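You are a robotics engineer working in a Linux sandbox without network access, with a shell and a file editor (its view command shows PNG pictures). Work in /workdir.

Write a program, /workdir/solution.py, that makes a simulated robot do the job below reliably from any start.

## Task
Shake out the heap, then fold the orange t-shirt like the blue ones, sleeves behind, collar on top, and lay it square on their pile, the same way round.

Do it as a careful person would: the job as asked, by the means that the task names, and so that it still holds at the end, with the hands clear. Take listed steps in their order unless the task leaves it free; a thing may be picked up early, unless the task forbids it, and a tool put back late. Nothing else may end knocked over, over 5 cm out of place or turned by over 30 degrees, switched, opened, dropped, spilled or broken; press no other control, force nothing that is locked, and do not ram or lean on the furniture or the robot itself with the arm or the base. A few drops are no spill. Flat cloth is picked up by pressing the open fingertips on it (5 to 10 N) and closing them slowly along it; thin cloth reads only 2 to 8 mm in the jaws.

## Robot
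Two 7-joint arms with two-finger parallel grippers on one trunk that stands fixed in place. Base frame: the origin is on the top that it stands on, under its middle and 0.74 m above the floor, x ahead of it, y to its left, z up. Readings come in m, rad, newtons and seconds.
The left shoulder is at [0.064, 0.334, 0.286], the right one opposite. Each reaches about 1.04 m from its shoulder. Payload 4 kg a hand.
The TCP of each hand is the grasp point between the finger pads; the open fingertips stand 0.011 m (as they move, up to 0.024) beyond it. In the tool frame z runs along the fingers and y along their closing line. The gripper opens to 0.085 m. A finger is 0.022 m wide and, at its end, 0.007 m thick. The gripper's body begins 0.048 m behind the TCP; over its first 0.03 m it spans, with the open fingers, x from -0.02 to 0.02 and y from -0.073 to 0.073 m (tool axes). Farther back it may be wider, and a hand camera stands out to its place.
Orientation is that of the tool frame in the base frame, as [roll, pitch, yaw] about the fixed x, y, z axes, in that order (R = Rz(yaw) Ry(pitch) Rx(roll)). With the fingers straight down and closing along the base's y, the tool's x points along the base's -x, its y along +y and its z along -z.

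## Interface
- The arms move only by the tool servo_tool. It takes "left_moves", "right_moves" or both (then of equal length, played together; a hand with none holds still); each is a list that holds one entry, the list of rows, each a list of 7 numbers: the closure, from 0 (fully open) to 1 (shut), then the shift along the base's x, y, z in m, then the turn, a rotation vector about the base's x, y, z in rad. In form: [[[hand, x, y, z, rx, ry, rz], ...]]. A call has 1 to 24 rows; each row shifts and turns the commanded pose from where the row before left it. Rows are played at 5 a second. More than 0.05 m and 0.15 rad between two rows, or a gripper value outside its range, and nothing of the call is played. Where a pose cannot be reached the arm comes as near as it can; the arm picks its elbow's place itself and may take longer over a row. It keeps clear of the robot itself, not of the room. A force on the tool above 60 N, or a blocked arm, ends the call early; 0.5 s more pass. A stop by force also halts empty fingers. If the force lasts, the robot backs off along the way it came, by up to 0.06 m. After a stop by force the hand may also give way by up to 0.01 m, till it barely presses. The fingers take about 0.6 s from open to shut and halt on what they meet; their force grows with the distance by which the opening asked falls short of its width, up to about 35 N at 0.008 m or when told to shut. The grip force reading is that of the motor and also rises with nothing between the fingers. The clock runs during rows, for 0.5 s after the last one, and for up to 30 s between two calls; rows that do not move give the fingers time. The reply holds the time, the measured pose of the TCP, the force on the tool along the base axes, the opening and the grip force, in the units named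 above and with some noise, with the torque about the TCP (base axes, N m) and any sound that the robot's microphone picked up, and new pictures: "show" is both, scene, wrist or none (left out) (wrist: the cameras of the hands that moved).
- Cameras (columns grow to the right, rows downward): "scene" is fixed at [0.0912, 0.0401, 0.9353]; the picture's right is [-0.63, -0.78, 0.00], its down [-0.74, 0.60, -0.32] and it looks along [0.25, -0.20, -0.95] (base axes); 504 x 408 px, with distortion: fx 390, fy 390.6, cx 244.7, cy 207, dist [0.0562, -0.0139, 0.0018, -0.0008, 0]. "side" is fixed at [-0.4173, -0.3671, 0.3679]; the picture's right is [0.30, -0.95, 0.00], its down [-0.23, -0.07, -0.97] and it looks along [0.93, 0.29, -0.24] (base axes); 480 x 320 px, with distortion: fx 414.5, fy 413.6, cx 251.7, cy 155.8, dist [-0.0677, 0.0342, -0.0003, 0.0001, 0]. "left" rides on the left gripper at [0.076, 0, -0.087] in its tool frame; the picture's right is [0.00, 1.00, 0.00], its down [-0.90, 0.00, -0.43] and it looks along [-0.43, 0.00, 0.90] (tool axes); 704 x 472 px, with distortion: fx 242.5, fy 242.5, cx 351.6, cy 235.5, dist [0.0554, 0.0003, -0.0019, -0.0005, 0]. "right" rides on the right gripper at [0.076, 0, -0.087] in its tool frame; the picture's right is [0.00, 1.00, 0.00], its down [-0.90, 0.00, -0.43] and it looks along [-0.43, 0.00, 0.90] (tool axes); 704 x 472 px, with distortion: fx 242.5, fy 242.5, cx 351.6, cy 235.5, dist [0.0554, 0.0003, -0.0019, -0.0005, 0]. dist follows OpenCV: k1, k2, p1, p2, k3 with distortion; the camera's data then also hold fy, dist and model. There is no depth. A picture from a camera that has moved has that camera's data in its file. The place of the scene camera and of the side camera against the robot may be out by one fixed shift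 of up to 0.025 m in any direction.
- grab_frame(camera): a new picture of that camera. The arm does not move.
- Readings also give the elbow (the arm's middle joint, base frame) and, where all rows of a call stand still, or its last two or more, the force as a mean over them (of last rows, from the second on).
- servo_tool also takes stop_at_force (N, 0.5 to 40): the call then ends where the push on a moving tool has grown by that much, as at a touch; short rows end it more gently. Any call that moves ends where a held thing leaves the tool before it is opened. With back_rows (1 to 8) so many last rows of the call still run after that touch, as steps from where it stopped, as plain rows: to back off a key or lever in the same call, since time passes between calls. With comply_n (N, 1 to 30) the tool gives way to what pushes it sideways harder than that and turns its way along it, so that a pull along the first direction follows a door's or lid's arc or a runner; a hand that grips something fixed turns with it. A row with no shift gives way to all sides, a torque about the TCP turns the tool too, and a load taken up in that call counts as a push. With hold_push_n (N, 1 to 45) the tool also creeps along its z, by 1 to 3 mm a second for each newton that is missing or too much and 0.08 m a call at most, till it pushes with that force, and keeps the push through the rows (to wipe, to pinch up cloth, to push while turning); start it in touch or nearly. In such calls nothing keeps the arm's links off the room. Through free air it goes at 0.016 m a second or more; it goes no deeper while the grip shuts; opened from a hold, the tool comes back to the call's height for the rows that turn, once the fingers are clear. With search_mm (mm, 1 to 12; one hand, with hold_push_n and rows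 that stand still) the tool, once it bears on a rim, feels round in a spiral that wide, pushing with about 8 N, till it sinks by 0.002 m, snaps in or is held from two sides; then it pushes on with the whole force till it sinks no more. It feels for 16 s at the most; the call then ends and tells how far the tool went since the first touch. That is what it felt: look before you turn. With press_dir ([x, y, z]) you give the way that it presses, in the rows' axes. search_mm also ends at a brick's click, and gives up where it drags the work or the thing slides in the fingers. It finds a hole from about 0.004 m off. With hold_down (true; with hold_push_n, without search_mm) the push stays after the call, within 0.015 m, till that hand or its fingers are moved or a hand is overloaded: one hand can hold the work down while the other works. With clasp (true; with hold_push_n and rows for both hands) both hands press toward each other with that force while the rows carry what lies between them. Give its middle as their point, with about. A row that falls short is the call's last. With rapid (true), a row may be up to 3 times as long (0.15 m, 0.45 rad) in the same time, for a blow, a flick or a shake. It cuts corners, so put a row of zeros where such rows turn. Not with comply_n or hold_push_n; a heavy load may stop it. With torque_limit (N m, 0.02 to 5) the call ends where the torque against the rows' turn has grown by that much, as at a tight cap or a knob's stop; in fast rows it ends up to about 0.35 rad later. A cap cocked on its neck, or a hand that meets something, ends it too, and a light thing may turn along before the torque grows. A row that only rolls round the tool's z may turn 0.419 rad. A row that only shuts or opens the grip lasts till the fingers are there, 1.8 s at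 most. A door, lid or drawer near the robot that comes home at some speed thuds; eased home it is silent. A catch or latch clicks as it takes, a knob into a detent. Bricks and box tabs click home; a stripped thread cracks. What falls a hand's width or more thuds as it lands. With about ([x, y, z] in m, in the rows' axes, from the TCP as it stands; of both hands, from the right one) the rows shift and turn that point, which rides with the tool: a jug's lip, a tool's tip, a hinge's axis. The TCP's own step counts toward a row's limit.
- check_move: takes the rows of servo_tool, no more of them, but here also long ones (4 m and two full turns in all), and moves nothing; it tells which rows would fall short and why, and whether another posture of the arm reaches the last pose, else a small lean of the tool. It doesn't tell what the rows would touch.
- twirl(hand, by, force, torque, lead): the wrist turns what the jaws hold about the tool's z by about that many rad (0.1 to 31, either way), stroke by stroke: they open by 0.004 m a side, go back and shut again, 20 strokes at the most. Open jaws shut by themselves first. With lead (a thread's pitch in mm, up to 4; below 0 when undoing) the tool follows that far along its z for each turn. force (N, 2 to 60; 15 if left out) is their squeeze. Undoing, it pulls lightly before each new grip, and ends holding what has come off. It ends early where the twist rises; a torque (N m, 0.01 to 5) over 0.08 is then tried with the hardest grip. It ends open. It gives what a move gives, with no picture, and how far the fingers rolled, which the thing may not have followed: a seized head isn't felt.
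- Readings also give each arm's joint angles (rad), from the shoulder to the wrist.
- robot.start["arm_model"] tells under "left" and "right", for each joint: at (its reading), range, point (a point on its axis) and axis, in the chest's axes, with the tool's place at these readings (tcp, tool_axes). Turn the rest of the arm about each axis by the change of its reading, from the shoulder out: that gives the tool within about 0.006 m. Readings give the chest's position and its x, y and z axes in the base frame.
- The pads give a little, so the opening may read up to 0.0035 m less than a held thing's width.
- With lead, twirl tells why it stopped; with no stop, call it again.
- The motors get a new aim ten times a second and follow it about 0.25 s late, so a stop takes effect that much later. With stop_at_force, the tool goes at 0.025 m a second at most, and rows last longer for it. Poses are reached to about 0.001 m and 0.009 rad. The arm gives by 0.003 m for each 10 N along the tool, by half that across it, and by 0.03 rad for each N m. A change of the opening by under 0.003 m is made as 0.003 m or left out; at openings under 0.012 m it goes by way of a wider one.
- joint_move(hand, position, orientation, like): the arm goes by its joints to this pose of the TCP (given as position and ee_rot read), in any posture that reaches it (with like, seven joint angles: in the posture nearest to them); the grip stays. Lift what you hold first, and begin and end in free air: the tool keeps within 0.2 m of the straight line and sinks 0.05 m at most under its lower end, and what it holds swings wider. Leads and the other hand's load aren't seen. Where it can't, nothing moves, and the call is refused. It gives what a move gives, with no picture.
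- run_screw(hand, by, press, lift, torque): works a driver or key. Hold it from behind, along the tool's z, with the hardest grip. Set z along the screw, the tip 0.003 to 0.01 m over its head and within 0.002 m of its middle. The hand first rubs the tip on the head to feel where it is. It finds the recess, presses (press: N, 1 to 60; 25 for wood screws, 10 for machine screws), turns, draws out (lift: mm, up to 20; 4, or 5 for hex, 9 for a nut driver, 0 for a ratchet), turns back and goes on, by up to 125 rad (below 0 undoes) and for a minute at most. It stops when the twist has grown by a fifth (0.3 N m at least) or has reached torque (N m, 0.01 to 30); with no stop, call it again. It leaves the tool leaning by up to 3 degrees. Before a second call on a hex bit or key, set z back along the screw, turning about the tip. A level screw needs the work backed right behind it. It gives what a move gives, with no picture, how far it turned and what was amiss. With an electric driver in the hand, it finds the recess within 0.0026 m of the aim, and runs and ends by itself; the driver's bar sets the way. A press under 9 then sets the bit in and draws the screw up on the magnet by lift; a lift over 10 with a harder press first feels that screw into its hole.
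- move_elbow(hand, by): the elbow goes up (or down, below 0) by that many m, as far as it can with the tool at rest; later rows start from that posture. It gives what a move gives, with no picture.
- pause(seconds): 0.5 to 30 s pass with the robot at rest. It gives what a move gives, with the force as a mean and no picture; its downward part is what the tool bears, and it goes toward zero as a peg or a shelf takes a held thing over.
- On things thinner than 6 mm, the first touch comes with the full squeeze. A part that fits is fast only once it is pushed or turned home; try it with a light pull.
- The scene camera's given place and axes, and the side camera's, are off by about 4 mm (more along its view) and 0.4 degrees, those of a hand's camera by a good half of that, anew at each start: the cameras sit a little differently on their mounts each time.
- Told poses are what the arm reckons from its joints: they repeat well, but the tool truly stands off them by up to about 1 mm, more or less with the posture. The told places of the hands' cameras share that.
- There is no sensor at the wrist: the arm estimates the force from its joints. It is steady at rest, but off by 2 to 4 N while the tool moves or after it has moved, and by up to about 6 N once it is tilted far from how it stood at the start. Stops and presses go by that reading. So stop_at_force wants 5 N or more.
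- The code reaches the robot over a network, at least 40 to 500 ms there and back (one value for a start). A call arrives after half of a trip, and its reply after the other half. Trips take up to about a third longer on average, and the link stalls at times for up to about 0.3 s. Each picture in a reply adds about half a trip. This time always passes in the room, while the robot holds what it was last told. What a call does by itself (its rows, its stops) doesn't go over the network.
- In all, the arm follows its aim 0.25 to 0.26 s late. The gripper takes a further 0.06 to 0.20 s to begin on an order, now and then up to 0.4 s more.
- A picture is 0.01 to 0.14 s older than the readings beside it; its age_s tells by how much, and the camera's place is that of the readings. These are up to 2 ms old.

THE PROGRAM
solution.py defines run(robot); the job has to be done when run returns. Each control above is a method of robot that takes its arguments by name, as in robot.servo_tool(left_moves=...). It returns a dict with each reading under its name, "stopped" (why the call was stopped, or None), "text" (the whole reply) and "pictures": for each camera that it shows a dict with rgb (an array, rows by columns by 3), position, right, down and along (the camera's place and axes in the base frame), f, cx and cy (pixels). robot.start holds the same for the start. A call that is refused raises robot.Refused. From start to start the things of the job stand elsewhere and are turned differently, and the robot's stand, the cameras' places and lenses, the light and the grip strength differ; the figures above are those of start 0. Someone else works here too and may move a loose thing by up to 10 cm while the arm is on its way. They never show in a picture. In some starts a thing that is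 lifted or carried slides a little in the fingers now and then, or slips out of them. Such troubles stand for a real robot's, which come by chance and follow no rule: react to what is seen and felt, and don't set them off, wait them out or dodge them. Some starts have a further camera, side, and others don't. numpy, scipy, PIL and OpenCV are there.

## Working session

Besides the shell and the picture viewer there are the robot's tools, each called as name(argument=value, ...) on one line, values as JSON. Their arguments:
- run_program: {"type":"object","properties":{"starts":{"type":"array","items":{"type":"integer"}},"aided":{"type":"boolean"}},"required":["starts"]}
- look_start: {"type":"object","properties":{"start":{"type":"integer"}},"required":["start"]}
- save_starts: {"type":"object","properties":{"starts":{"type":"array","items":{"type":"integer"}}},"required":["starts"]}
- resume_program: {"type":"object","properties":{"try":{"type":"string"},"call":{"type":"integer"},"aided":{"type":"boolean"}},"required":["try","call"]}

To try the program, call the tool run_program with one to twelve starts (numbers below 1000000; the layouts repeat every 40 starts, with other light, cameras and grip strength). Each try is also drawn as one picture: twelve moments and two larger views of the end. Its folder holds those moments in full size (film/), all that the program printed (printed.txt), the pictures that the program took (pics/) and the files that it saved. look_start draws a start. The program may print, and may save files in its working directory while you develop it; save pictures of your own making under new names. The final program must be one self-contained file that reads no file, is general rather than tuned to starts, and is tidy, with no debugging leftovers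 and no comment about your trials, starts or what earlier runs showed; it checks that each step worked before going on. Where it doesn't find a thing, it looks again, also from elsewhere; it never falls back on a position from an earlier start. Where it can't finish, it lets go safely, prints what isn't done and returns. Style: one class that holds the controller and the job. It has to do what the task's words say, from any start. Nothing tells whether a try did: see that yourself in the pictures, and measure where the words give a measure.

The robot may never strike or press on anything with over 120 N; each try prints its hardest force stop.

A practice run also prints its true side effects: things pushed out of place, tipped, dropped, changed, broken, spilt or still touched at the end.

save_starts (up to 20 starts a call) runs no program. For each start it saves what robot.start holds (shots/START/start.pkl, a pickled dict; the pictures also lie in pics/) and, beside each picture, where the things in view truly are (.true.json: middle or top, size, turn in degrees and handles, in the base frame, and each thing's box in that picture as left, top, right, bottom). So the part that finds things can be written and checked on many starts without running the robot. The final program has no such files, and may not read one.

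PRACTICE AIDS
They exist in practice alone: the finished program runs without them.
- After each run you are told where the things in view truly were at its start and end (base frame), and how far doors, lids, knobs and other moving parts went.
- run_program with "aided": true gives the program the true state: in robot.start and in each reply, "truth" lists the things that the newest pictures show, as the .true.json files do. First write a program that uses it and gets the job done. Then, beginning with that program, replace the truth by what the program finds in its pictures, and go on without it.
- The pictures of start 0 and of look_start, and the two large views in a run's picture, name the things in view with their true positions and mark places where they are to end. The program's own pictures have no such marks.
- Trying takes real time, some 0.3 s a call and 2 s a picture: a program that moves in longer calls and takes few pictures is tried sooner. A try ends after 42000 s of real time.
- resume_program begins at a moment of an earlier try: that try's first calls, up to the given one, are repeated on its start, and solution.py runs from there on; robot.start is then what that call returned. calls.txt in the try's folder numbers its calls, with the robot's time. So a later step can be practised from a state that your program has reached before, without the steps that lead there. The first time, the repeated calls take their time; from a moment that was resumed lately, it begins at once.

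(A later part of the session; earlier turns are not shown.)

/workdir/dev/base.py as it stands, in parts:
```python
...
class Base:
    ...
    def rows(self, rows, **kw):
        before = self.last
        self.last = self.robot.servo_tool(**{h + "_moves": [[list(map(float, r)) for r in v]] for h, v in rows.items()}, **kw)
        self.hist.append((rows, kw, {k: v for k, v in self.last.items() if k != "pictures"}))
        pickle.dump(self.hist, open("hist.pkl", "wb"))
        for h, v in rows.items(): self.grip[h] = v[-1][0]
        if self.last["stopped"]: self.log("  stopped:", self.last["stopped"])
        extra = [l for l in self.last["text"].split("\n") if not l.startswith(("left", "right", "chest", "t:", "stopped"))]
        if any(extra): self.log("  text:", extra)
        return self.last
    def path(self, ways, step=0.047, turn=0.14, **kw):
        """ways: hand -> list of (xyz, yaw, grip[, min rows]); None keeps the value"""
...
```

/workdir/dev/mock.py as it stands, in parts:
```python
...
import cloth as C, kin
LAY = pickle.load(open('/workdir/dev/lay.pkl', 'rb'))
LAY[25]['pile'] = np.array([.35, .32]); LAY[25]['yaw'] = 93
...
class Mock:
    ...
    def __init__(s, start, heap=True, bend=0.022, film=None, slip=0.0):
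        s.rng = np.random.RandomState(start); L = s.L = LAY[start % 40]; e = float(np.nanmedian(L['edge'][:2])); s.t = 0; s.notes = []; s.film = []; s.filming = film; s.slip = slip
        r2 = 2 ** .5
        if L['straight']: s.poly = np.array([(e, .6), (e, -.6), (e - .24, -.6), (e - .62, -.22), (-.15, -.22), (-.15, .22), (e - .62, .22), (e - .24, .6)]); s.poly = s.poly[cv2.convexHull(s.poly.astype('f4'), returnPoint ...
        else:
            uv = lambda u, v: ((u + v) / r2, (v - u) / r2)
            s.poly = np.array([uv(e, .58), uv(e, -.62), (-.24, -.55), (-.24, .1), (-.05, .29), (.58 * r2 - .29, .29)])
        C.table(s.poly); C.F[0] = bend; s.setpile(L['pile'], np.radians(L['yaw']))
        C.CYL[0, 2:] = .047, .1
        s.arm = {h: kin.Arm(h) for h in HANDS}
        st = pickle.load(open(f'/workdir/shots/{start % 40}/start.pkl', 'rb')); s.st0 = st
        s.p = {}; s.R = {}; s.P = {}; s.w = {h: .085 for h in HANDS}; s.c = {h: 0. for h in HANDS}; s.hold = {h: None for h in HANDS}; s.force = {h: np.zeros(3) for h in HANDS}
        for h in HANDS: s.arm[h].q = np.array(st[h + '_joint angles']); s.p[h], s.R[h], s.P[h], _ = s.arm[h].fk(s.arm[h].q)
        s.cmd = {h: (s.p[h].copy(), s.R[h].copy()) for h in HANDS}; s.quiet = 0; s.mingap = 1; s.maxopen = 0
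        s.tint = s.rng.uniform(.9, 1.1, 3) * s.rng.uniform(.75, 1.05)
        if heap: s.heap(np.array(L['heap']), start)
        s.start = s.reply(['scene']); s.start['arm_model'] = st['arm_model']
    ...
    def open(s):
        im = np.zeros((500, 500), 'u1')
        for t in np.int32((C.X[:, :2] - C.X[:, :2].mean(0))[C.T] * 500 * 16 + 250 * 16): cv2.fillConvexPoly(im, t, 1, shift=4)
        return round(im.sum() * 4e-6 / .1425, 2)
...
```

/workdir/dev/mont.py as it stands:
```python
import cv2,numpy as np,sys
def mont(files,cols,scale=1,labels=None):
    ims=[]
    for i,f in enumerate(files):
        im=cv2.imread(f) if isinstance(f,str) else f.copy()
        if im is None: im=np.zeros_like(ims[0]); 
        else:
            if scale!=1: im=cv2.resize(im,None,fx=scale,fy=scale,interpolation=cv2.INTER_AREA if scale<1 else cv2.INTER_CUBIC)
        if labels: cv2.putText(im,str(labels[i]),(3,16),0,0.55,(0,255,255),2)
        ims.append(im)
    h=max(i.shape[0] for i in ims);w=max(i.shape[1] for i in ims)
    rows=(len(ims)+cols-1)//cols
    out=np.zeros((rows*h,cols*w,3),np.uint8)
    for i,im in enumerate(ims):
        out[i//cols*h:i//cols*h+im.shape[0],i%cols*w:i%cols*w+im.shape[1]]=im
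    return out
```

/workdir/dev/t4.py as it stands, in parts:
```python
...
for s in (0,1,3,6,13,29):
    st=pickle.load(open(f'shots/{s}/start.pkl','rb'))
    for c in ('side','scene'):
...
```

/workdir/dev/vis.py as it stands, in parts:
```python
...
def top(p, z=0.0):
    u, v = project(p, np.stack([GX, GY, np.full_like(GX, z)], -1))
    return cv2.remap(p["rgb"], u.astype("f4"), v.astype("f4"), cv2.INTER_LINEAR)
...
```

```bash
cd /workdir; cat dev/cloth.py; ls runs; ls runs/008_start512; ls shots | head -80 | tr '\n' ' '; ls shots/0 shots/0/pics
```

```text
import numpy as np, cv2, os
from scipy.spatial import Delaunay
from scipy.sparse.csgraph import dijkstra
from jit import C
HALF = [(0.157, 0), (0.157, 0.255), (0.195, 0.248), (0.235, 0.335), (0.125, 0.385), (0.048, 0.42), (0.028, 0.403)]
OUT = np.array(HALF + [(0, 0.398)] + [(-x, y) for x, y in HALF[::-1]])
def inside(P, m=0.0):
    c = (OUT * 1000).astype('f4'); return np.array([cv2.pointPolygonTest(c, (float(p[0] * 1000), float(p[1] * 1000)), True) > m * 1000 for p in P])
def mesh(h=0.0175):
    B = np.concatenate([np.linspace(a, b, max(1, round(np.linalg.norm(b - a) / h)), endpoint=False) for a, b in zip(OUT, np.roll(OUT, -1, 0))])
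    G = np.array([((i + 0.5 * (j % 2)) * h, j * h * 0.866) for i in range(-20, 20) for j in range(35)])
    G = G[inside(G, h * 0.55)] ; G += np.random.RandomState(0).uniform(-.12, .12, G.shape) * h
    U = np.r_[B, G]; T = Delaunay(U).simplices
    a = np.cross(np.c_[U[T[:, 1]] - U[T[:, 0]], np.zeros(len(T))], np.c_[U[T[:, 2]] - U[T[:, 0]], np.zeros(len(T))])[:, 2]
    k = inside(U[T].mean(1), 0.001) & (abs(a) > 2e-5); T = T[k]; a = a[k]; T[a < 0] = T[a < 0][:, ::-1]
    return U, T
U, TRI = mesh(); N = len(U); NT = len(TRI)
ed = {}
for t in TRI:
    for k in range(3): ed.setdefault(tuple(sorted((t[k], t[(k + 1) % 3]))), []).append(t[(k + 2) % 3])
i4 = lambda a: np.ascontiguousarray(a, 'i4'); f4 = lambda a: np.ascontiguousarray(a, 'f4')
keys = list(ed); np.random.RandomState(1).shuffle(keys)
E = i4(keys); NE = len(E); EL = f4(np.linalg.norm(U[E[:, 0]] - U[E[:, 1]], axis=1))
BI = i4([list(k) + ed[k] for k in keys if len(ed[k]) == 2]); NB = len(BI)
BK = []
for b in BI:
    w = np.linalg.svd(np.c_[U[b], np.ones(4)].T)[2][-1]; BK.append(w / np.linalg.norm(w))
BK = f4(BK); T = i4(TRI)
D = np.linalg.norm(U[:, None] - U[None], axis=2)
img = np.zeros((450, 500), 'u1'); cv2.fillPoly(img, [np.int32(OUT * 1000 + [250, 10])], 1); img = cv2.dilate(img, np.ones((5, 5)))
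vis = np.ones((N, N), bool)
for s in np.linspace(0.05, 0.95, 14):
    q = np.int32((U[:, None] * s + U[None] * (1 - s)) * 1000 + [250, 10]); vis &= img[q[..., 1], q[..., 0]] > 0
GEO = f4(dijkstra(D * vis)); RD = f4(D)
X = np.zeros((N, 4), 'f4'); P = X.copy(); V = X.copy(); KV = X.copy(); X0 = X.copy(); NRM = X.copy(); EXT = X.copy()
W = np.ones(N, 'f4'); TH = np.zeros((N, 2), 'i4') - 1; PIN = np.zeros(N, 'f4')
MAXP = 120000
PA = np.zeros((MAXP, 4), 'i4'); PT = np.zeros(MAXP, 'f4'); I = np.zeros(8, 'i4')
# 0 bend, 1 mu table, 2 mu self, 3 drag, 4 compress, 5 travel, 6 max speed, 7 rebuild at, 8 normal drag
F = np.zeros(16, 'f4'); F[:5] = [0.05, 0.7, 0.5, 0.6, 0.1]; F[8] = 6.0
TAB = np.zeros((24, 4), 'f4'); BOX = np.zeros((3, 4), 'f4'); CYL = f4([[0, 0, 0.058, 0.1], [0.06, 0.33, 0.05, 0.3], [0.06, -0.33, 0.05, 0.3]])
LO = np.zeros((NE, 4), 'f4'); HI = LO.copy(); ORD = i4(np.arange(NE)); VO = i4(np.arange(N))
DT = 0.00125; TK = 0.0042; MARG = 0.007; RAD = TK + MARG
def _step():
    for it in range(I[0]):
        mv = 0.0
        for i in range(N):
            x = X[i]; P[i] = x
            if W[i] > 0.0:
                v = V[i]; n = NRM[i]; d = dot(v, n)
                v = v * (1.0 - F[3] * DT) - n * (d * (abs(d) * 2.0 + 0.3) * F[8] * DT) + (vec(0.0, 0.0, -9.81) + EXT[i]) * DT
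            else: v = KV[i]
            X[i] = x + v * DT
        for k in range(NB):
            a = BI[k, 0]; b = BI[k, 1]; c = BI[k, 2]; e = BI[k, 3]; q = BK[k]
            r = (X[a] * q.x + X[b] * q.y + X[c] * q.z + X[e] * q.w) * F[0] + (V[a] * q.x + V[b] * q.y + V[c] * q.z + V[e] * q.w) * (DT * 0.04)
            X[a] -= r * (q.x * W[a]); X[b] -= r * (q.y * W[b]); X[c] -= r * (q.z * W[c]); X[e] -= r * (q.w * W[e])
        for rep in range(2):
            for k in range(NE):
                a = E[k, 0]; b = E[k, 1]; v = X[b] - X[a]; d = sqrt(dot(v, v)) + 1e-9
                s = d - EL[k]
                s = (max(s, 0.0) + min(s, 0.0) * F[4]) / (d * (W[a] + W[b] + 1e-9))
                X[a] += v * (s * W[a]); X[b] -= v * (s * W[b])
        for i in range(N):
            for k in range(2):
                a = TH[i, k]
                if a >= 0 and W[i] > 0.0:
                    v = X[i] - X[a]; d = sqrt(dot(v, v)); s = GEO[i, a] * 1.02 + 0.002
                    if d > s: X[i] -= v * (0.3 * (d - s) / d)
        for i in range(N):
            v = X[i] - P[i]; mv = max(mv, dot(v, v))
        F[5] += 2.0 * sqrt(mv) + 0.00002
        if F[5] > F[7]:
            F[5] = 0.0; F[7] = MARG; np_ = 0
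            for k in range(NE):
                LO[k] = min(X[E[k, 0]], X[E[k, 1]]); HI[k] = max(X[E[k, 0]], X[E[k, 1]]) + RAD
            for k in range(1, NE):
                a = ORD[k]; s = dot(LO[a], vec(0.0, 1.0, 0.0)); j = k
                while j > 0 and LO[ORD[j - 1], 1] > s:
                    ORD[j] = ORD[j - 1]; j -= 1
                ORD[j] = a
            for k in range(NE):
                a = ORD[k]; lo = LO[a]; hi = HI[a]
                for j in range(k + 1, NE):
                    b = ORD[j]; v = max(LO[b] - hi, lo - HI[b])
                    if v.y > 0.0: break
                    if max(v.x, v.z) < 0.0 and np_ < 100000:
                        if min(min(RD[E[a, 0], E[b, 0]], RD[E[a, 0], E[b, 1]]), min(RD[E[a, 1], E[b, 0]], RD[E[a, 1], E[b, 1]])) > 0.024:
                            PA[np_, 0] = E[a, 0]; PA[np_, 1] = E[a, 1]; PA[np_, 2] = E[b, 0]; PA[np_, 3] = E[b, 1]; PT[np_] = -1.0; np_ += 1
            I[1] = np_
            for k in range(NT):
                a = T[k, 0]; b = T[k, 1]; c = T[k, 2]
                lo = min(min(X[a], X[b]), X[c]) - RAD; hi = max(max(X[a], X[b]), X[c]) + RAD
                for i in range(N):
                    v = max(X[i] - hi, lo - X[i])
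                    if max(max(v.x, v.y), v.z) < 0.0 and np_ < MAXP:
                        if min(min(RD[i, a], RD[i, b]), RD[i, c]) > 0.012:
                            PA[np_, 0] = i; PA[np_, 1] = a; PA[np_, 2] = b; PA[np_, 3] = c; PT[np_] = -1.0; np_ += 1
            I[2] = np_
        now = F[5]
        for k in range(I[2]):
            if PT[k] > now: continue
            a = PA[k, 0]; b = PA[k, 1]; c = PA[k, 2]; e = PA[k, 3]
            if k < I[1]:
                u = P[b] - P[a]; v = P[e] - P[c]; r = P[a] - P[c]
                uu = dot(u, u); vv = dot(v, v); uv = dot(u, v); ur = dot(u, r); vr = dot(v, r)
                s = min(max((uv * vr - vv * ur) / (uu * vv - uv * uv + 1e-14), 0.0), 1.0)
                t = min(max((uv * s + vr) / (vv + 1e-12), 0.0), 1.0); s = min(max((uv * t - ur) / (uu + 1e-12), 0.0), 1.0)
                ka = 1.0 - s; kb = s; kc = t - 1.0; ke = -t
                ok = min(min(s, 1.0 - s), min(t, 1.0 - t))
            else:
                u = P[c] - P[b]; v = P[e] - P[b]; r = P[a] - P[b]
                uu = dot(u, u); vv = dot(v, v); uv = dot(u, v); ur = dot(u, r); vr = dot(v, r); d = 1.0 / (uu * vv - uv * uv + 1e-14)
                s = max((vv * ur - uv * vr) * d, 0.0); t = max((uu * vr - uv * ur) * d, 0.0); d = 1.0 / max(s + t, 1.0); s *= d; t *= d
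                ka = 1.0; kb = s + t - 1.0; kc = -s; ke = -t; ok = 1.0
            r = P[a] * ka + P[b] * kb + P[c] * kc + P[e] * ke; d = sqrt(dot(r, r)) + 1e-9
            PT[k] = now + (d - TK) * 0.9
            if d > TK + 0.001 or ok <= 0.0: continue
            n = r / d; v = X[a] * ka + X[b] * kb + X[c] * kc + X[e] * ke
            s = min(TK, d + 0.00015) - dot(v, n)
            if s > 0.0:
                v = v - r; v = v - n * dot(v, n); t = sqrt(dot(v, v)) + 1e-12
                r = (n * s - v * min(1.0, F[2] * s / t)) / (ka * ka * W[a] + kb * kb * W[b] + kc * kc * W[c] + ke * ke * W[e] + 0.02)
                X[a] += r * (ka * W[a]); X[b] += r * (kb * W[b]); X[c] += r * (kc * W[c]); X[e] += r * (ke * W[e])
        mv = 0.0
        for i in range(N):
            x = X[i]
            if W[i] > 0.0:
                for k in range(3):
                    q = CYL[k]; v = vec(x.x - q.x, x.y - q.y, 0.0); d = dot(v, v)
                    if d < q.z * q.z and x.z < q.w:
                        d = sqrt(d) + 1e-9
                        if q.w - x.z < q.z - d: x = vec(x.x, x.y, q.w)
                        else: x += v * (q.z / d - 1.0)
                g = 0.0022
                if x.z < 0.046:
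                    v = x - BOX[0]; uu = dot(v, BOX[1]); vv = dot(v, BOX[2]); s = 0.098 - abs(uu); t = 0.117 - abs(vv)
                    if s > 0.0 and t > 0.0:
                        if 0.0442 - x.z < min(s, t): g = 0.0442
                        elif s < t: x += BOX[1] * (s * uu / abs(uu))
                        else: x += BOX[2] * (t * vv / abs(vv))
                s = g - x.z
                if s > 0.0:
                    t = -1.0; n = vec(0.0, 0.0, 0.0)
                    for k in range(I[3]):
                        d = dot(vec(x.x, x.y, 1.0), TAB[k])
                        if d > t:
                            t = d; n = TAB[k]
                    if t < 0.0 and s < 0.04:
                        if -t < s: x -= vec(n.x, n.y, 0.0) * t
                        else:
                            v = x - P[i]; v = vec(v.x, v.y, 0.0)
                            x = x + vec(0.0, 0.0, s) - v * min(1.0, F[1] * s / (sqrt(dot(v, v)) + 1e-12))
                    if x.z < -0.74: x = vec(P[i, 0], P[i, 1], -0.74)
                X[i] = x
            v = (x - P[i]) / DT; d = sqrt(dot(v, v)) + 1e-9
            V[i] = v * min(1.0, 2.0 / d); mv = max(mv, d)
        F[6] = mv
    for i in range(N): NRM[i] = 0.0
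    for k in range(NT):
        a = T[k, 0]; b = T[k, 1]; c = T[k, 2]; n = cross(X[b] - X[a], X[c] - X[a]); NRM[a] += n; NRM[b] += n; NRM[c] += n
    for i in range(N):
        n = NRM[i]; NRM[i] = n / (sqrt(dot(n, n)) + 1e-12)
step = C(_step, globals())
# rasteriser: RV = (u, v, 1/depth), RA = attributes
RV = np.zeros((6000, 4), 'f4'); RA = RV.copy(); RT = np.zeros((8000, 4), 'i4'); ZB = np.zeros((720, 720), 'f4'); AB = np.zeros((720, 720, 4), 'f4'); IB = np.zeros((720, 720), 'i4')
def _raster():
    for k in range(I[4]):
        a = RV[RT[k, 0]]; b = RV[RT[k, 1]]; c = RV[RT[k, 2]]
        lo = min(min(a, b), c); hi = max(max(a, b), c)
        d = (b.x - a.x) * (c.y - a.y) - (b.y - a.y) * (c.x - a.x)
        if lo.z <= 0.0 or abs(d) < 1e-6: continue
        m = RT[k, 3]
        if m == 1 and d > 0.0: m = 2
        for y in range(max(int(lo.y), 0), min(int(hi.y) + 1, I[6])):
            for x in range(max(int(lo.x), 0), min(int(hi.x) + 1, I[5])):
                px = x - a.x; py = y - a.y
                s = (px * (c.y - a.y) - py * (c.x - a.x)) / d; t = (py * (b.x - a.x) - px * (b.y - a.y)) / d
                if s >= 0.0 and t >= 0.0 and s + t <= 1.0:
                    u = (1.0 - s - t) * a.z; s *= b.z; t *= c.z; z = u + s + t
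                    if z > ZB[y, x]:
                        ZB[y, x] = z; IB[y, x] = m; AB[y, x] = (RA[RT[k, 0]] * u + RA[RT[k, 1]] * s + RA[RT[k, 2]] * t) / z
raster = C(_raster, globals())
def key(p): return int(np.argmin(np.linalg.norm(U - p, axis=1)))
KEYS = [key((-.157, 0)), key((.157, 0)), key((.235, .335)), key((-.235, .335)), key((0, .398))]
def advance(n=8): I[0] = n; step()
def reset(x): X[:, :3] = x; P[:] = X; V[:] = 0; F[5] = 1; F[7] = 0; W[:] = 1; TH[:] = -1; EXT[:] = 0
def table(poly):
    poly = np.array(poly, float); c = poly.mean(0); I[3] = len(poly)
    for k, (a, b) in enumerate(zip(poly, np.roll(poly, -1, 0))):
        n = np.array([b[1] - a[1], a[0] - b[0]]); n /= np.linalg.norm(n); n *= np.sign(n @ (a - c)); TAB[k, :3] = [*n, -n @ a]
if __name__ == '__main__':
    import time
    table([(-2, -2), (2, -2), (2, 2), (-2, 2)]); BOX[0, :2] = 5; BOX[1, 0] = BOX[2, 1] = 1
    print(N, NE, NT)
    for kb in (0.1, 0.05, 0.02, 0.01):
        F[0] = kb
        # 5 cm folded flap, left to settle
        x = np.c_[U[:, 0] + 1, U[:, 1], np.full(N, .0022)]; r = 0.012; s = 0.09 - U[:, 1]; a = np.clip(s / r, 0, np.pi); m = s > 0
        x[m, 1] = (0.09 - r * np.sin(a) + np.maximum(s - np.pi * r, 0))[m]; x[m, 2] += (r - r * np.cos(a))[m]
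        reset(x); t = time.time()
        for i in range(200): advance()
        print(kb, 'top', X[:, 2].max(), 'hem', X[KEYS[0], :3], 'ymin', X[:, 1].min(), time.time() - t, I[1:3], F[6])
003_start10
004_start0
004_start1
004_start13
004_start17
004_start2
004_start24
004_start3
004_start31
004_start39
004_start5
004_start7
004_start9
005_start10
005_start13
005_start17
005_start2
005_start24
005_start25
005_start30
005_start32
005_start33
005_start34
005_start5
005_start64
007_start112
007_start152
007_start192
007_start232
007_start272
007_start312
007_start352
007_start392
007_start432
007_start472
007_start512
007_start72
008_start112
008_start152
008_start192
008_start232
008_start272
008_start312
008_start352
008_start392
008_start432
008_start472
008_start512
008_start72
calls.txt
film
film.png
hist.pkl
log.txt
m01_heap.png
m02_rope.png
m03_shang.png
m04_diam.png
m05_shang.png
m06_sleeves.png
m07_shang.png
m08_flat.png
m09_pl.png
m10_pr.png
m11_sside.png
m12_side.png
m13_pr.png
m14_pl.png
m15_sside.png
m16_side.png
m17_pl.png
m18_pr.png
m19_slift.png
m20_sover.png
m21_smid.png
m22_sdown.png
m23_end.png
pics
printed.txt
solution.py
0 1 10 11 112 12 13 14 15 152 16 17 18 19 192 2 20 21 22 23 232 24 25 26 27 272 28 29 3 30 31 312 32 33 34 35 352 36 37 38 39 392 4 432 472 5 512 552 592 6 632 672 7 72 8 9 shots/0:
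pics
start.pkl

shots/0/pics:
000_left.json
000_left.png
000_left.true.json
000_right.json
000_right.png
000_right.true.json
000_scene.json
000_scene.png
000_scene.true.json
000_side.json
000_side.png
000_side.true.json
```

```bash
cd /workdir; python3 - <<'E'
import sys,glob; sys.path.insert(0,'dev')
from mont import *
fs=sorted(glob.glob('runs/008_start512/m*.png'))
r=[]
for f in fs:
    if '_p' in f.split('/')[-1]: continue
    im=cv2.imread(f)
    if im.shape[0]==500: im=im[50:350,100:550]
    else: im=im[20:320,30:480]
    im=im.copy(); cv2.putText(im,f.split('/')[-1][1:-4],(3,16),0,.55,(0,255,255),2); r.append(im)
cv2.imwrite('v/a.png',mont(r,4,.9))
E
cat runs/008_start512/printed.txt | tail -20; cat runs/008_start512/log.txt | cut -c1-220 | tail -50
```

```text
UL.low
[60.6 / 1142s] pinched w0.06 still 0.0 l [0.2196, -0.0253, 0.0262] F[-0.2, 0.6, 5.7] w0.0054 r [0.4663, -0.3195, 0.0278] F[-0.1, 0.8, 4.9] w0.0071
[64.3 / 1320s] hang l [0.2189, 0.0977, 0.378] F[0.4, -0.2, 1.3] w0.0048 r [0.2202, -0.3124, 0.3774] F[0.8, 1.0, -2.3] w0.0068
   truth {'own_corners': [[0.212, -0.305, 0.08], [0.242, -0.008, 0.048], [0.212, 0.112, 0.362], [0.219, -0.334, 0.347]], 'neck': [0.209, -0.124, 0.262], 'lies_open': 0.12, 'top_z': 0.374}
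[66.3 / 1401s] hang l [0.2203, 0.0971, 0.3705] F[0.2, -1.3, 0.0] w0.0048 r [0.2195, -0.3136, 0.3706] F[-0.8, 0.7, -2.7] w0.0068
[72.2 / 1566s] laid l [0.5401, 0.0967, 0.1014] F[-0.2, -0.5, 0.4] w0.0394 r [0.54, -0.314, 0.1003] F[-1.6, -0.4, -1.3] w0.0394
   truth {'own_corners': [[0.294, -0.315, 0.003], [0.264, -0.005, 0.005], [0.551, 0.109, 0.017], [0.54, -0.332, 0.01]], 'neck': [0.451, -0.126, 0.006], 'lies_open': 0.67, 'top_z': 0.036}
[75.8 / 1576s] looked sleeves l [0.3603, 0.4994, 0.3303] F[1.1, 0.3, -0.4] w0.0853 r [0.4495, -0.1075, 0.4201] F[-1.1, -0.3, -1.2] w0.0853
posture left [-0.51  0.09  0.    1.69  0.    1.36  0.51] [-0.552, 0.089, -0.04, 1.693, 0.005, 1.358, 0.513] 78.8
depth [-0.005 -0.008  0.001  0.025]
[85.4 / 1643s] pinched w0.06 still 0.0 l [0.2757, -0.0153, 0.0252] F[1.0, -0.5, -0.1] w0.0037 r [0.3047, -0.3026, 0.0258] F[-1.7, 0.7, 2.5] w0.0054
[90.0 / 1737s] hang l [0.6222, 0.0055, 0.4799] F[1.0, -1.0, 0.2] w0.0037 r [0.5797, -0.2837, 0.4793] F[-1.2, 2.0, -1.7] w0.0051
   truth {'own_corners': [[0.57, -0.292, 0.462], [0.63, 0.0, 0.464], [0.612, 0.017, 0.137], [0.568, -0.327, 0.162]], 'neck': [0.619, -0.137, 0.075], 'lies_open': 0.14, 'top_z': 0.481}
[90.0 / 1740s] hang l [0.6222, 0.0055, 0.4799] F[1.0, -1.0, 0.2] w0.0037 r [0.5797, -0.2837, 0.4793] F[-1.2, 2.0, -1.7] w0.0051
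[96.7 / 1878s] laid l [0.2054, 0.0642, 0.1027] F[0.1, 0.9, -0.2] w0.0401 r [0.1644, -0.2254, 0.1024] F[-1.5, 0.9, -3.2] w0.0405
   truth {'own_corners': [[0.147, -0.231, 0.007], [0.192, 0.071, 0.012], [0.506, 0.018, 0.001], [0.435, -0.306, 0.001]], 'neck': [0.584, -0.142, 0.002], 'lies_open': 0.9, 'top_z': 0.029}
[100.4 / 1887s] looked flat l [0.3596, 0.5003, 0.3305] F[0.4, 0.7, 0.1] w0.0847 r [0.4425, -0.1084, 0.4202] F[-1.4, -0.6, -1.3] w0.0853
frame [ 0.18178337 -0.07711016] [ 0.98092928 -0.19436499]
side 1 [0.126 0.024] [0.179 0.289] 0.09460921865019656
[107.4 / 1954s] pinched w0.036 still 1 l [0.1797, -0.2059, 0.0266] F[0.4, -1.5, 2.4] w0.0031 r [0.4314, -0.3101, 0.0278] F[-0.9, -1.0, 4.3] w0.0037
   truth {'own_corners': [[0.151, -0.203, 0.015], [0.192, 0.071, 0.012], [0.506, 0.018, 0.001], [0.434, -0.305, 0.0]], 'neck': [0.583, -0.143, 0.002], 'lies_open': 0.88, 'top_z': 0.029}
   truth {'own_corners': [[0.162, -0.145, 0.027], [0.192, 0.071, 0.012], [0.506, 0.018, 0.001], [0.462, -0.158, 0.015]], 'neck': [0.583, -0.142, 0.002], 'lies_open': 0.72, 'top_z': 0.038}
[110.8 / 2072s] side l [0.1924, -0.1454, 0.0392] F[0.4, 0.0, 1.5] w0.0031 r [0.4623, -0.1434, 0.0376] F[-0.6, 0.3, -1.7] w0.0031
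   truth {'own_corners': [[0.17, -0.124, 0.016], [0.192, 0.071, 0.012], [0.506, 0.018, 0.001], [0.458, -0.157, 0.019]], 'neck': [0.583, -0.142, 0.002], 'lies_open': 0.72, 'top_z': 0.029}
[117.9 / 2150s] looked side l [0.3612, 0.4986, 0.3301] F[-0.3, 0.3, 0.7] w0.0853 r [0.4482, -0.1185, 0.4191] F[-0.8, 0.4, -2.1] w0.0853
posture left [-0.51  0.09  0.    1.69  0.    1.36  0.51] [-0.562, 0.094, -0.058, 1.688, 0.009, 1.363, 0.503] 120.5
  extent [-0.202 -0.018] [0.099 0.419]
side -1 [-0.125  0.006] [-0.176  0.307] -0.09397456733724124
[125.6 / 2287s] pinched w0.036 still 1 l [0.5195, 0.0367, 0.03] F[1.2, 3.3, 8.8] w0.0068 r [0.2132, 0.045, 0.0266] F[-1.3, 1.0, 0.6] w0.0024
   truth {'own_corners': [[0.169, -0.123, 0.015], [0.194, 0.054, 0.02], [0.506, 0.017, 0.0], [0.458, -0.157, 0.019]], 'neck': [0.584, -0.142, 0.002], 'lies_open': 0.71, 'top_z': 0.029}
   truth {'own_corners': [[0.168, -0.125, 0.015], [0.18, -0.008, 0.035], [0.494, -0.093, 0.027], [0.458, -0.157, 0.019]], 'neck': [0.584, -0.142, 0.002], 'lies_open': 0.55, 'top_z': 0.035}
[128.2 / 2504s] side l [0.4835, -0.126, 0.0364] F[-0.3, 0.3, 1.6] w0.0024 r [0.1995, -0.0178, 0.0393] F[-0.7, 0.3, -0.1] w0.0024
   truth {'own_corners': [[0.168, -0.125, 0.015], [0.174, -0.025, 0.017], [0.501, -0.086, 0.028], [0.457, -0.163, 0.02]], 'neck': [0.583, -0.142, 0.002], 'lies_open': 0.55, 'top_z': 0.031}
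[136.4 / 2625s] looked side l [0.3603, 0.4993, 0.3305] F[1.2, 0.4, 0.7] w0.0847 r [0.4472, -0.1172, 0.4185] F[-0.6, -0.8, -0.7] w0.0853
posture left [-0.51  0.09  0.    1.69  0.    1.36  0.51] [-0.398, 0.084, 0.131, 1.695, -0.01, 1.363, 0.532] 138.9
  extent [-0.1   -0.022] [0.099 0.421]
strip 0.4260936268952064 [array([-0.096,  0.099]), array([-0.099,  0.099]), array([-0.097,  0.097]), array([-0.096,  0.096]), array([-0.094,  0.096])]
ends {'left': array([-0.064,  0.39 ]), 'right': array([0.065, 0.376])}
[145.8 / 2752s] pinched w0.05 still 1 l [0.5738, -0.0863, 0.0288] F[1.8, -1.4, 4.9] w0.0027 r [0.5348, -0.2154, 0.0294] F[1.0, 0.2, 5.4] w0.0041
   truth {'own_corners': [[0.168, -0.126, 0.015], [0.175, -0.025, 0.017], [0.503, -0.085, 0.028], [0.461, -0.159, 0.02]], 'neck': [0.575, -0.145, 0.005], 'lies_open': 0.54, 'top_z': 0.031}
   truth {'own_corners': [[0.251, -0.139, 0.054], [0.264, -0.071, 0.034], [0.249, -0.008, 0.307], [0.229, -0.138, 0.352]], 'neck': [0.302, -0.106, 0.431], 'lies_open': 0.09, 'top_z': 0.462}
[150.2 / 2966s] lift l [0.285, -0.0323, 0.4764] F[-0.1, 1.2, 1.0] w0.002 r [0.2595, -0.157, 0.4766] F[-0.2, -1.6, -1.2] w0.0027
   truth {'own_corners': [[0.281, 0.211, 0.057], [0.276, 0.293, 0.038], [0.27, 0.356, 0.314], [0.256, 0.192, 0.357]], 'neck': [0.325, 0.251, 0.442], 'lies_open': 0.09, 'top_z': 0.468}
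[154.1 / 3060s] over l [0.3046, 0.3263, 0.4809] F[1.3, -0.3, 1.7] w0.002 r [0.2908, 0.1852, 0.4812] F[-1.4, -0.9, -1.9] w0.0027
   truth {'own_corners': [[0.259, 0.205, 0.006], [0.268, 0.299, 0.002], [0.482, 0.333, 0.09], [0.498, 0.192, 0.116]], 'neck': [0.58, 0.224, 0.184], 'lies_open': 0.41, 'top_z': 0.215}
[158.0 / 3170s] mid l [0.5637, 0.2981, 0.2314] F[-0.2, 0.3, -0.1] w0.002 r [0.5476, 0.1589, 0.2301] F[-1.3, 0.2, -2.4] w0.0027
   truth {'own_corners': [[0.259, 0.205, 0.006], [0.268, 0.299, 0.002], [0.469, 0.333, 0.05], [0.441, 0.211, 0.056]], 'neck': [0.364, 0.255, 0.075], 'lies_open': 0.31, 'top_z': 0.093}
[161.5 / 3308s] down l [0.3649, 0.3193, 0.0882] F[1.3, 0.0, 1.9] w0.002 r [0.3513, 0.1785, 0.0888] F[-0.7, 1.2, 0.4] w0.0027
   truth {'own_corners': [[0.259, 0.205, 0.006], [0.268, 0.299, 0.002], [0.467, 0.333, 0.052], [0.444, 0.213, 0.052]], 'neck': [0.352, 0.257, 0.047], 'lies_open': 0.32, 'top_z': 0.082}
[169.5 / 3407s] looked end l [0.4499, 0.2427, 0.4196] F[-1.0, 1.1, 0.7] w0.0853 r [0.3605, -0.4982, 0.3309] F[0.4, -0.6, -1.7] w0.0853
posture left [ 0.22  0.21  0.    1.26  0.    1.67 -0.22] [0.25, 0.206, 0.044, 1.265, -0.007, 1.667, -0.206] 176.2
```

View /workdir/v/a.png

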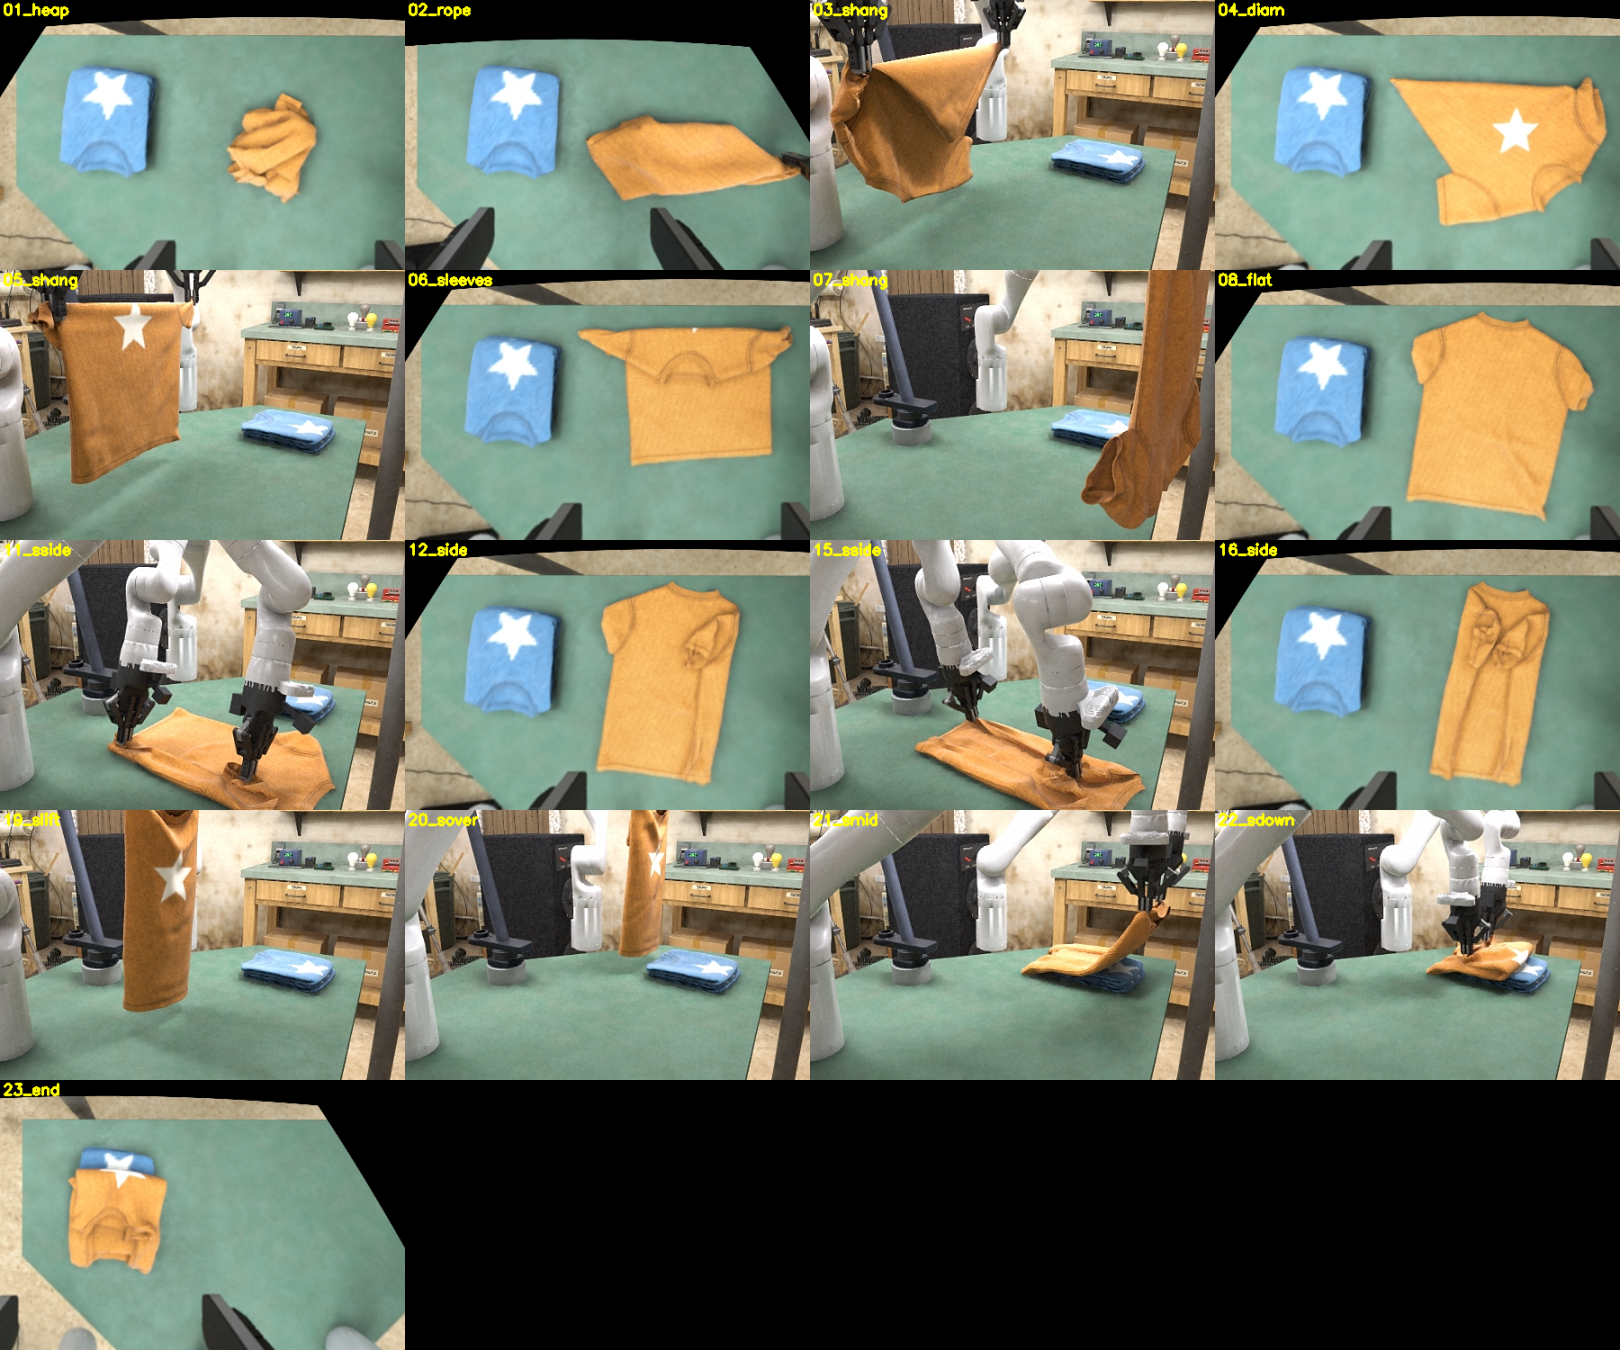

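View /workdir/start0/pics/000_scene.png

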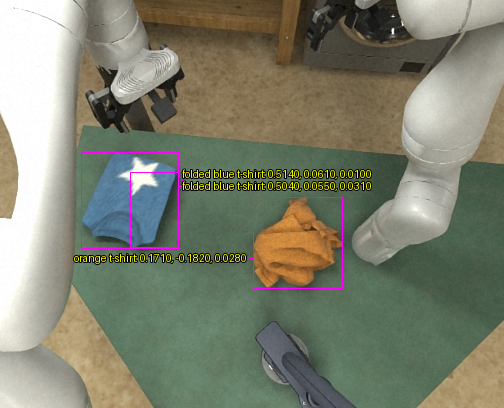

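```bash
cd /workdir; python3 - <<'E'
import sys,glob,pickle; sys.path.insert(0,'dev')
from mont import *; from geo import *
LAY=pickle.load(open('dev/lay.pkl','rb'))
ims=[]
for s in range(40):
    st=pickle.load(open(f'shots/{s}/start.pkl','rb'))
    im,ok=top(st['pictures']['scene'],-.25,.7,-.65,.65,.004); im=im[...,::-1].copy()
    px=lambda x,y:(int((.65-y)/.004),int((.7-x)/.004))
    for c in ((0,0),(.06,.33),(.06,-.33)): cv2.circle(im,px(*c),12,(0,0,255),1)
    L=LAY[s]; cv2.putText(im,f"{s} {L['yaw']:.0f} {'side' if 'side' in st['pictures'] else ''}",(3,16),0,.55,(0,255,255),2)
    ims.append(im)
    print(s,L['straight'],np.round(L['edge'],3),np.round(L['pile'],3),round(L['yaw']),np.round(L['heap'],3),round(st['pictures']['scene']['f']))
cv2.imwrite('v/a.png',mont(ims,7,.8))
E
```

```text
0 False [0.518 0.521 0.53 ] [0.504 0.055] 34 [ 0.171 -0.182] 390
1 False [0.514 0.523 0.525] [0.559 0.057] 53 [ 0.208 -0.172] 551
2 True [0.615 0.62  0.63 ] [0.437 0.457] 91 [0.349 0.042] 551
3 False [0.468 0.474 0.461] [0.438 0.062] 27 [ 0.167 -0.134] 354
4 False [0.52  0.525 0.509] [0.482 0.015] 40 [ 0.181 -0.181] 381
5 True [0.615 0.618 0.618] [0.425 0.386] 82 [ 0.355 -0.02 ] 551
6 False [0.513 0.518 0.483] [ 0.479 -0.007] 64 [ 0.193 -0.197] 551
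7 False [0.52  0.523 0.516] [0.509 0.046] 32 [ 0.196 -0.16 ] 372
8 False [0.514 0.525 0.521] [0.497 0.   ] 50 [ 0.173 -0.181] 426
9 False [0.467 0.474 0.47 ] [0.498 0.109] 53 [ 0.229 -0.082] 408
10 True [0.612 0.615 0.62 ] [0.445 0.266] 87 [ 0.367 -0.068] 498
11 False [0.514 0.518 0.504] [0.48  0.025] 56 [ 0.191 -0.182] 551
12 False [0.518 0.52  0.53 ] [ 0.449 -0.006] 50 [ 0.16  -0.191] 380
13 True [0.518 0.518 0.535] [0.39 0.28] 108 [ 0.248 -0.122] 329
14 False [0.518 0.518 0.525] [0.513 0.063] 42 [ 0.184 -0.199] 405
15 False [0.417 0.426 0.407] [0.445 0.095] 46 [ 0.146 -0.095] 373
16 False [0.467 0.472 0.461] [0.506 0.071] 54 [ 0.134 -0.14 ] 551
17 True [0.622 0.612 0.615] [0.435 0.353] 92 [0.369 0.035] 551
18 False [0.513 0.516 0.523] [ 0.457 -0.018] 36 [ 0.187 -0.19 ] 344
19 False [0.468 0.468 0.467] [0.446 0.06 ] 26 [ 0.133 -0.149] 369
20 False [0.468 0.47  0.483] [0.441 0.029] 54 [ 0.146 -0.165] 348
21 False [0.467 0.474 0.474] [0.456 0.047] 35 [ 0.186 -0.134] 381
22 False [0.514 0.52  0.516] [0.47  0.018] 71 [ 0.185 -0.198] 551
23 False [0.467 0.481 0.481] [0.491 0.072] 54 [ 0.167 -0.134] 411
24 True [0.612 0.615 0.62 ] [0.436 0.283] 103 [ 0.349 -0.047] 551
25 True [0.51  0.493 0.515] [0.39 0.28] 108 [ 0.269 -0.116] 489
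26 False [0.518 0.529 0.523] [0.503 0.052] 39 [ 0.186 -0.197] 551
27 False [0.518 0.523 0.521] [0.553 0.068] 55 [ 0.201 -0.155] 551
28 False [0.521 0.527 0.525] [0.545 0.025] 46 [ 0.16  -0.193] 551
29 False [0.419 0.428 0.408] [0.412 0.053] 56 [ 0.081 -0.151] 357
30 True [0.612 0.612 0.61 ] [0.426 0.311] 74 [ 0.362 -0.07 ] 551
31 False [0.513 0.52  0.516] [0.545 0.073] 30 [ 0.222 -0.151] 362
32 True [0.612 0.608 0.552] [0.427 0.242] 84 [ 0.371 -0.108] 419
33 True [0.615 0.612 0.62 ] [0.423 0.319] 99 [ 0.364 -0.07 ] 475
34 True [0.565 0.565 0.548] [0.369 0.449] 65 [0.299 0.089] 551
35 False [0.468 0.47  0.474] [0.505 0.098] 60 [ 0.166 -0.12 ] 370
36 False [0.514 0.529 0.5  ] [ 0.449 -0.011] 42 [ 0.179 -0.18 ] 551
37 False [0.518 0.516 0.511] [0.472 0.017] 31 [ 0.173 -0.181] 454
38 False [0.516 0.516 0.52 ] [0.504 0.032] 30 [ 0.222 -0.16 ] 337
39 False [0.419 0.414 0.412] [0.476 0.147] 53 [ 0.173 -0.066] 534
```

View /workdir/v/a.png

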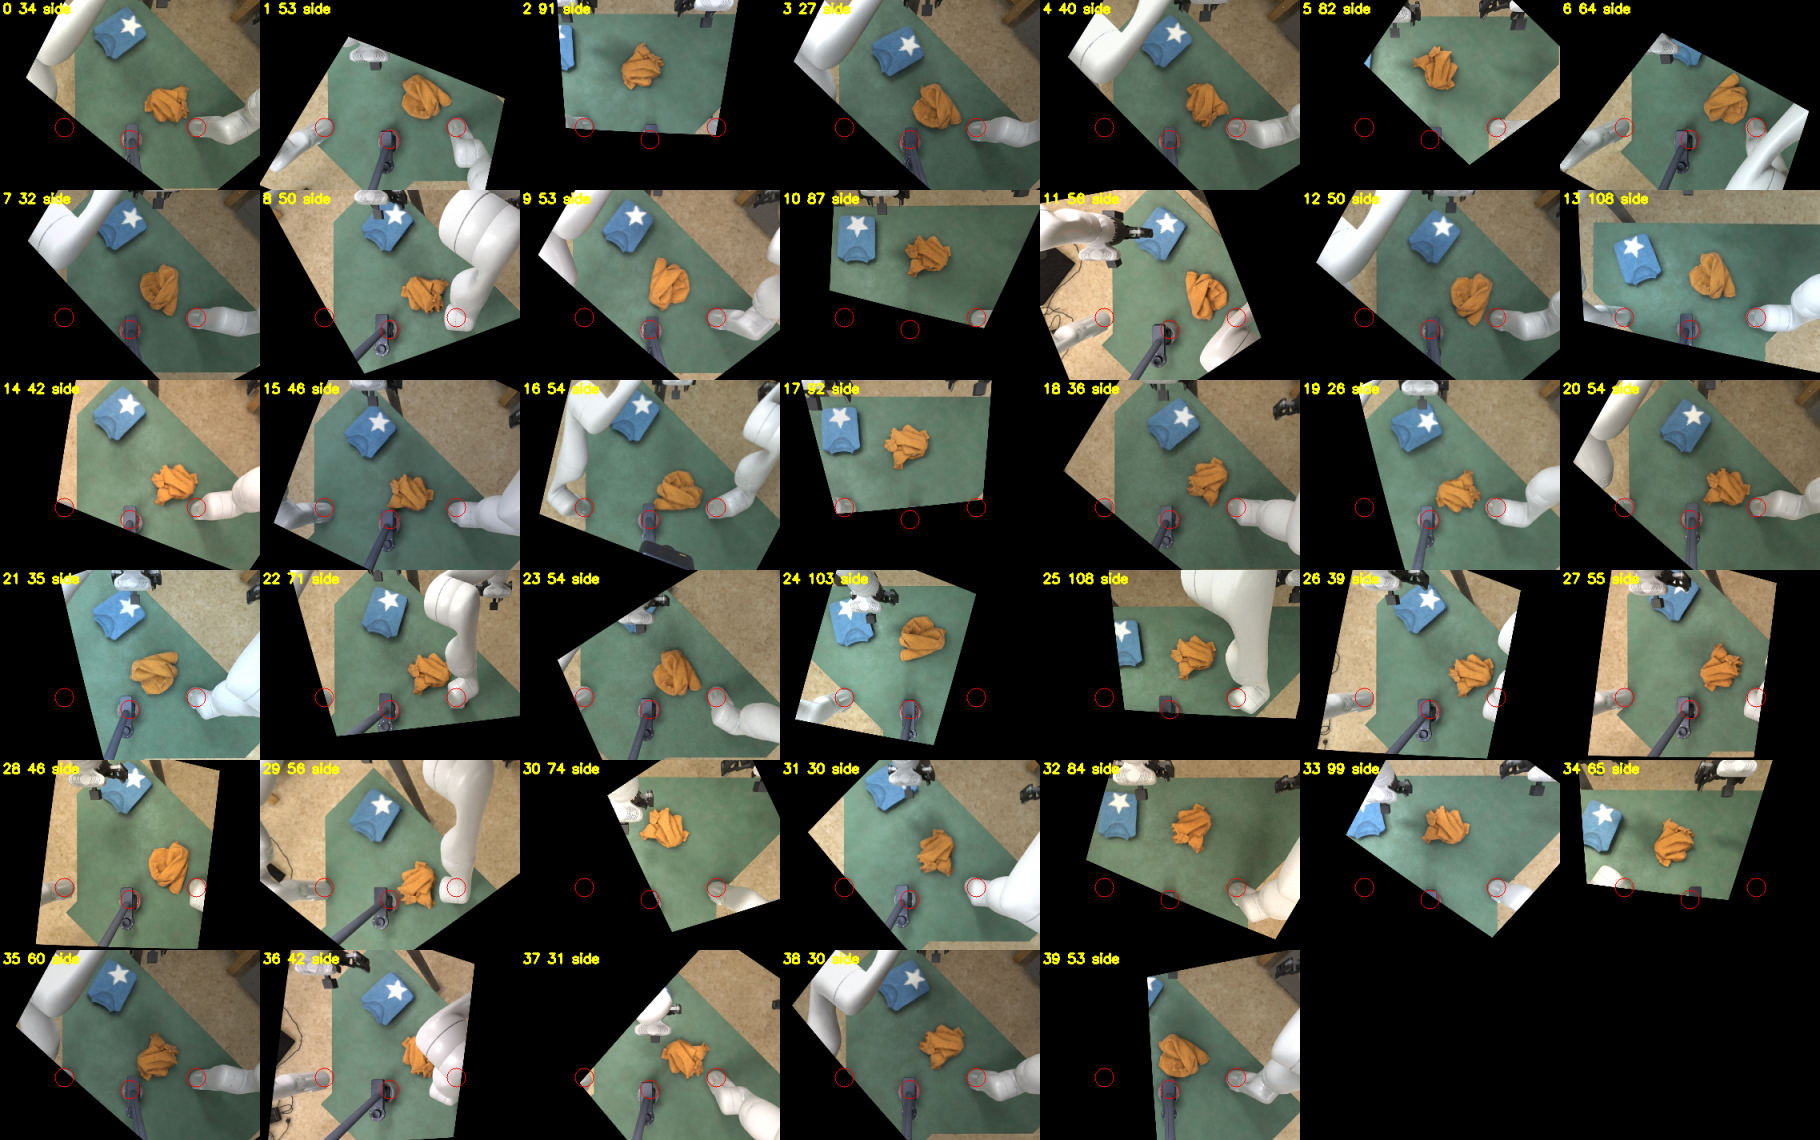

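```bash
cd /workdir; python3 - <<'E'
import sys,glob,re; sys.path.insert(0,'dev')
from mont import *
r=[]
for f in sorted(glob.glob('runs/00[58]_start*/m*.png')):
    if not re.search('diam|sleeves',f.split('/')[-1]): continue
    im=cv2.imread(f)
    if im.shape[0]!=500: print(f,im.shape); continue
    im=im[80:350,230:560].copy(); cv2.putText(im,f.split('/')[1][2]+' '+f.split('/')[1][9:]+' '+f.split('/')[-1][1:-4],(3,16),0,.55,(0,255,255),2); r.append(im)
print(len(r))
cv2.imwrite('v/a.png',mont(r,7,.8))
E
ls runs/005_start10 runs/005_start10/pics | head -60
```

```text
39
runs/005_start10:
calls.txt
film
film.png
hist.pkl
log.txt
m01_heap.png
m02_rope.png
m03_diam.png
m04_flat.png
pics
printed.txt
solution.py

runs/005_start10/pics:
000_left.json
000_left.png
000_right.json
000_right.png
000_scene.json
000_scene.png
000_side.json
000_side.png
007_right.json
007_right.png
012_right.json
012_right.png
016_side.json
016_side.png
018_left.json
018_left.png
023_left.json
023_left.png
027_side.json
027_side.png
033_right.json
033_right.png
038_left.json
038_left.png
039_right.json
039_right.png
043_side.json
043_side.png
048_right.json
048_right.png
```

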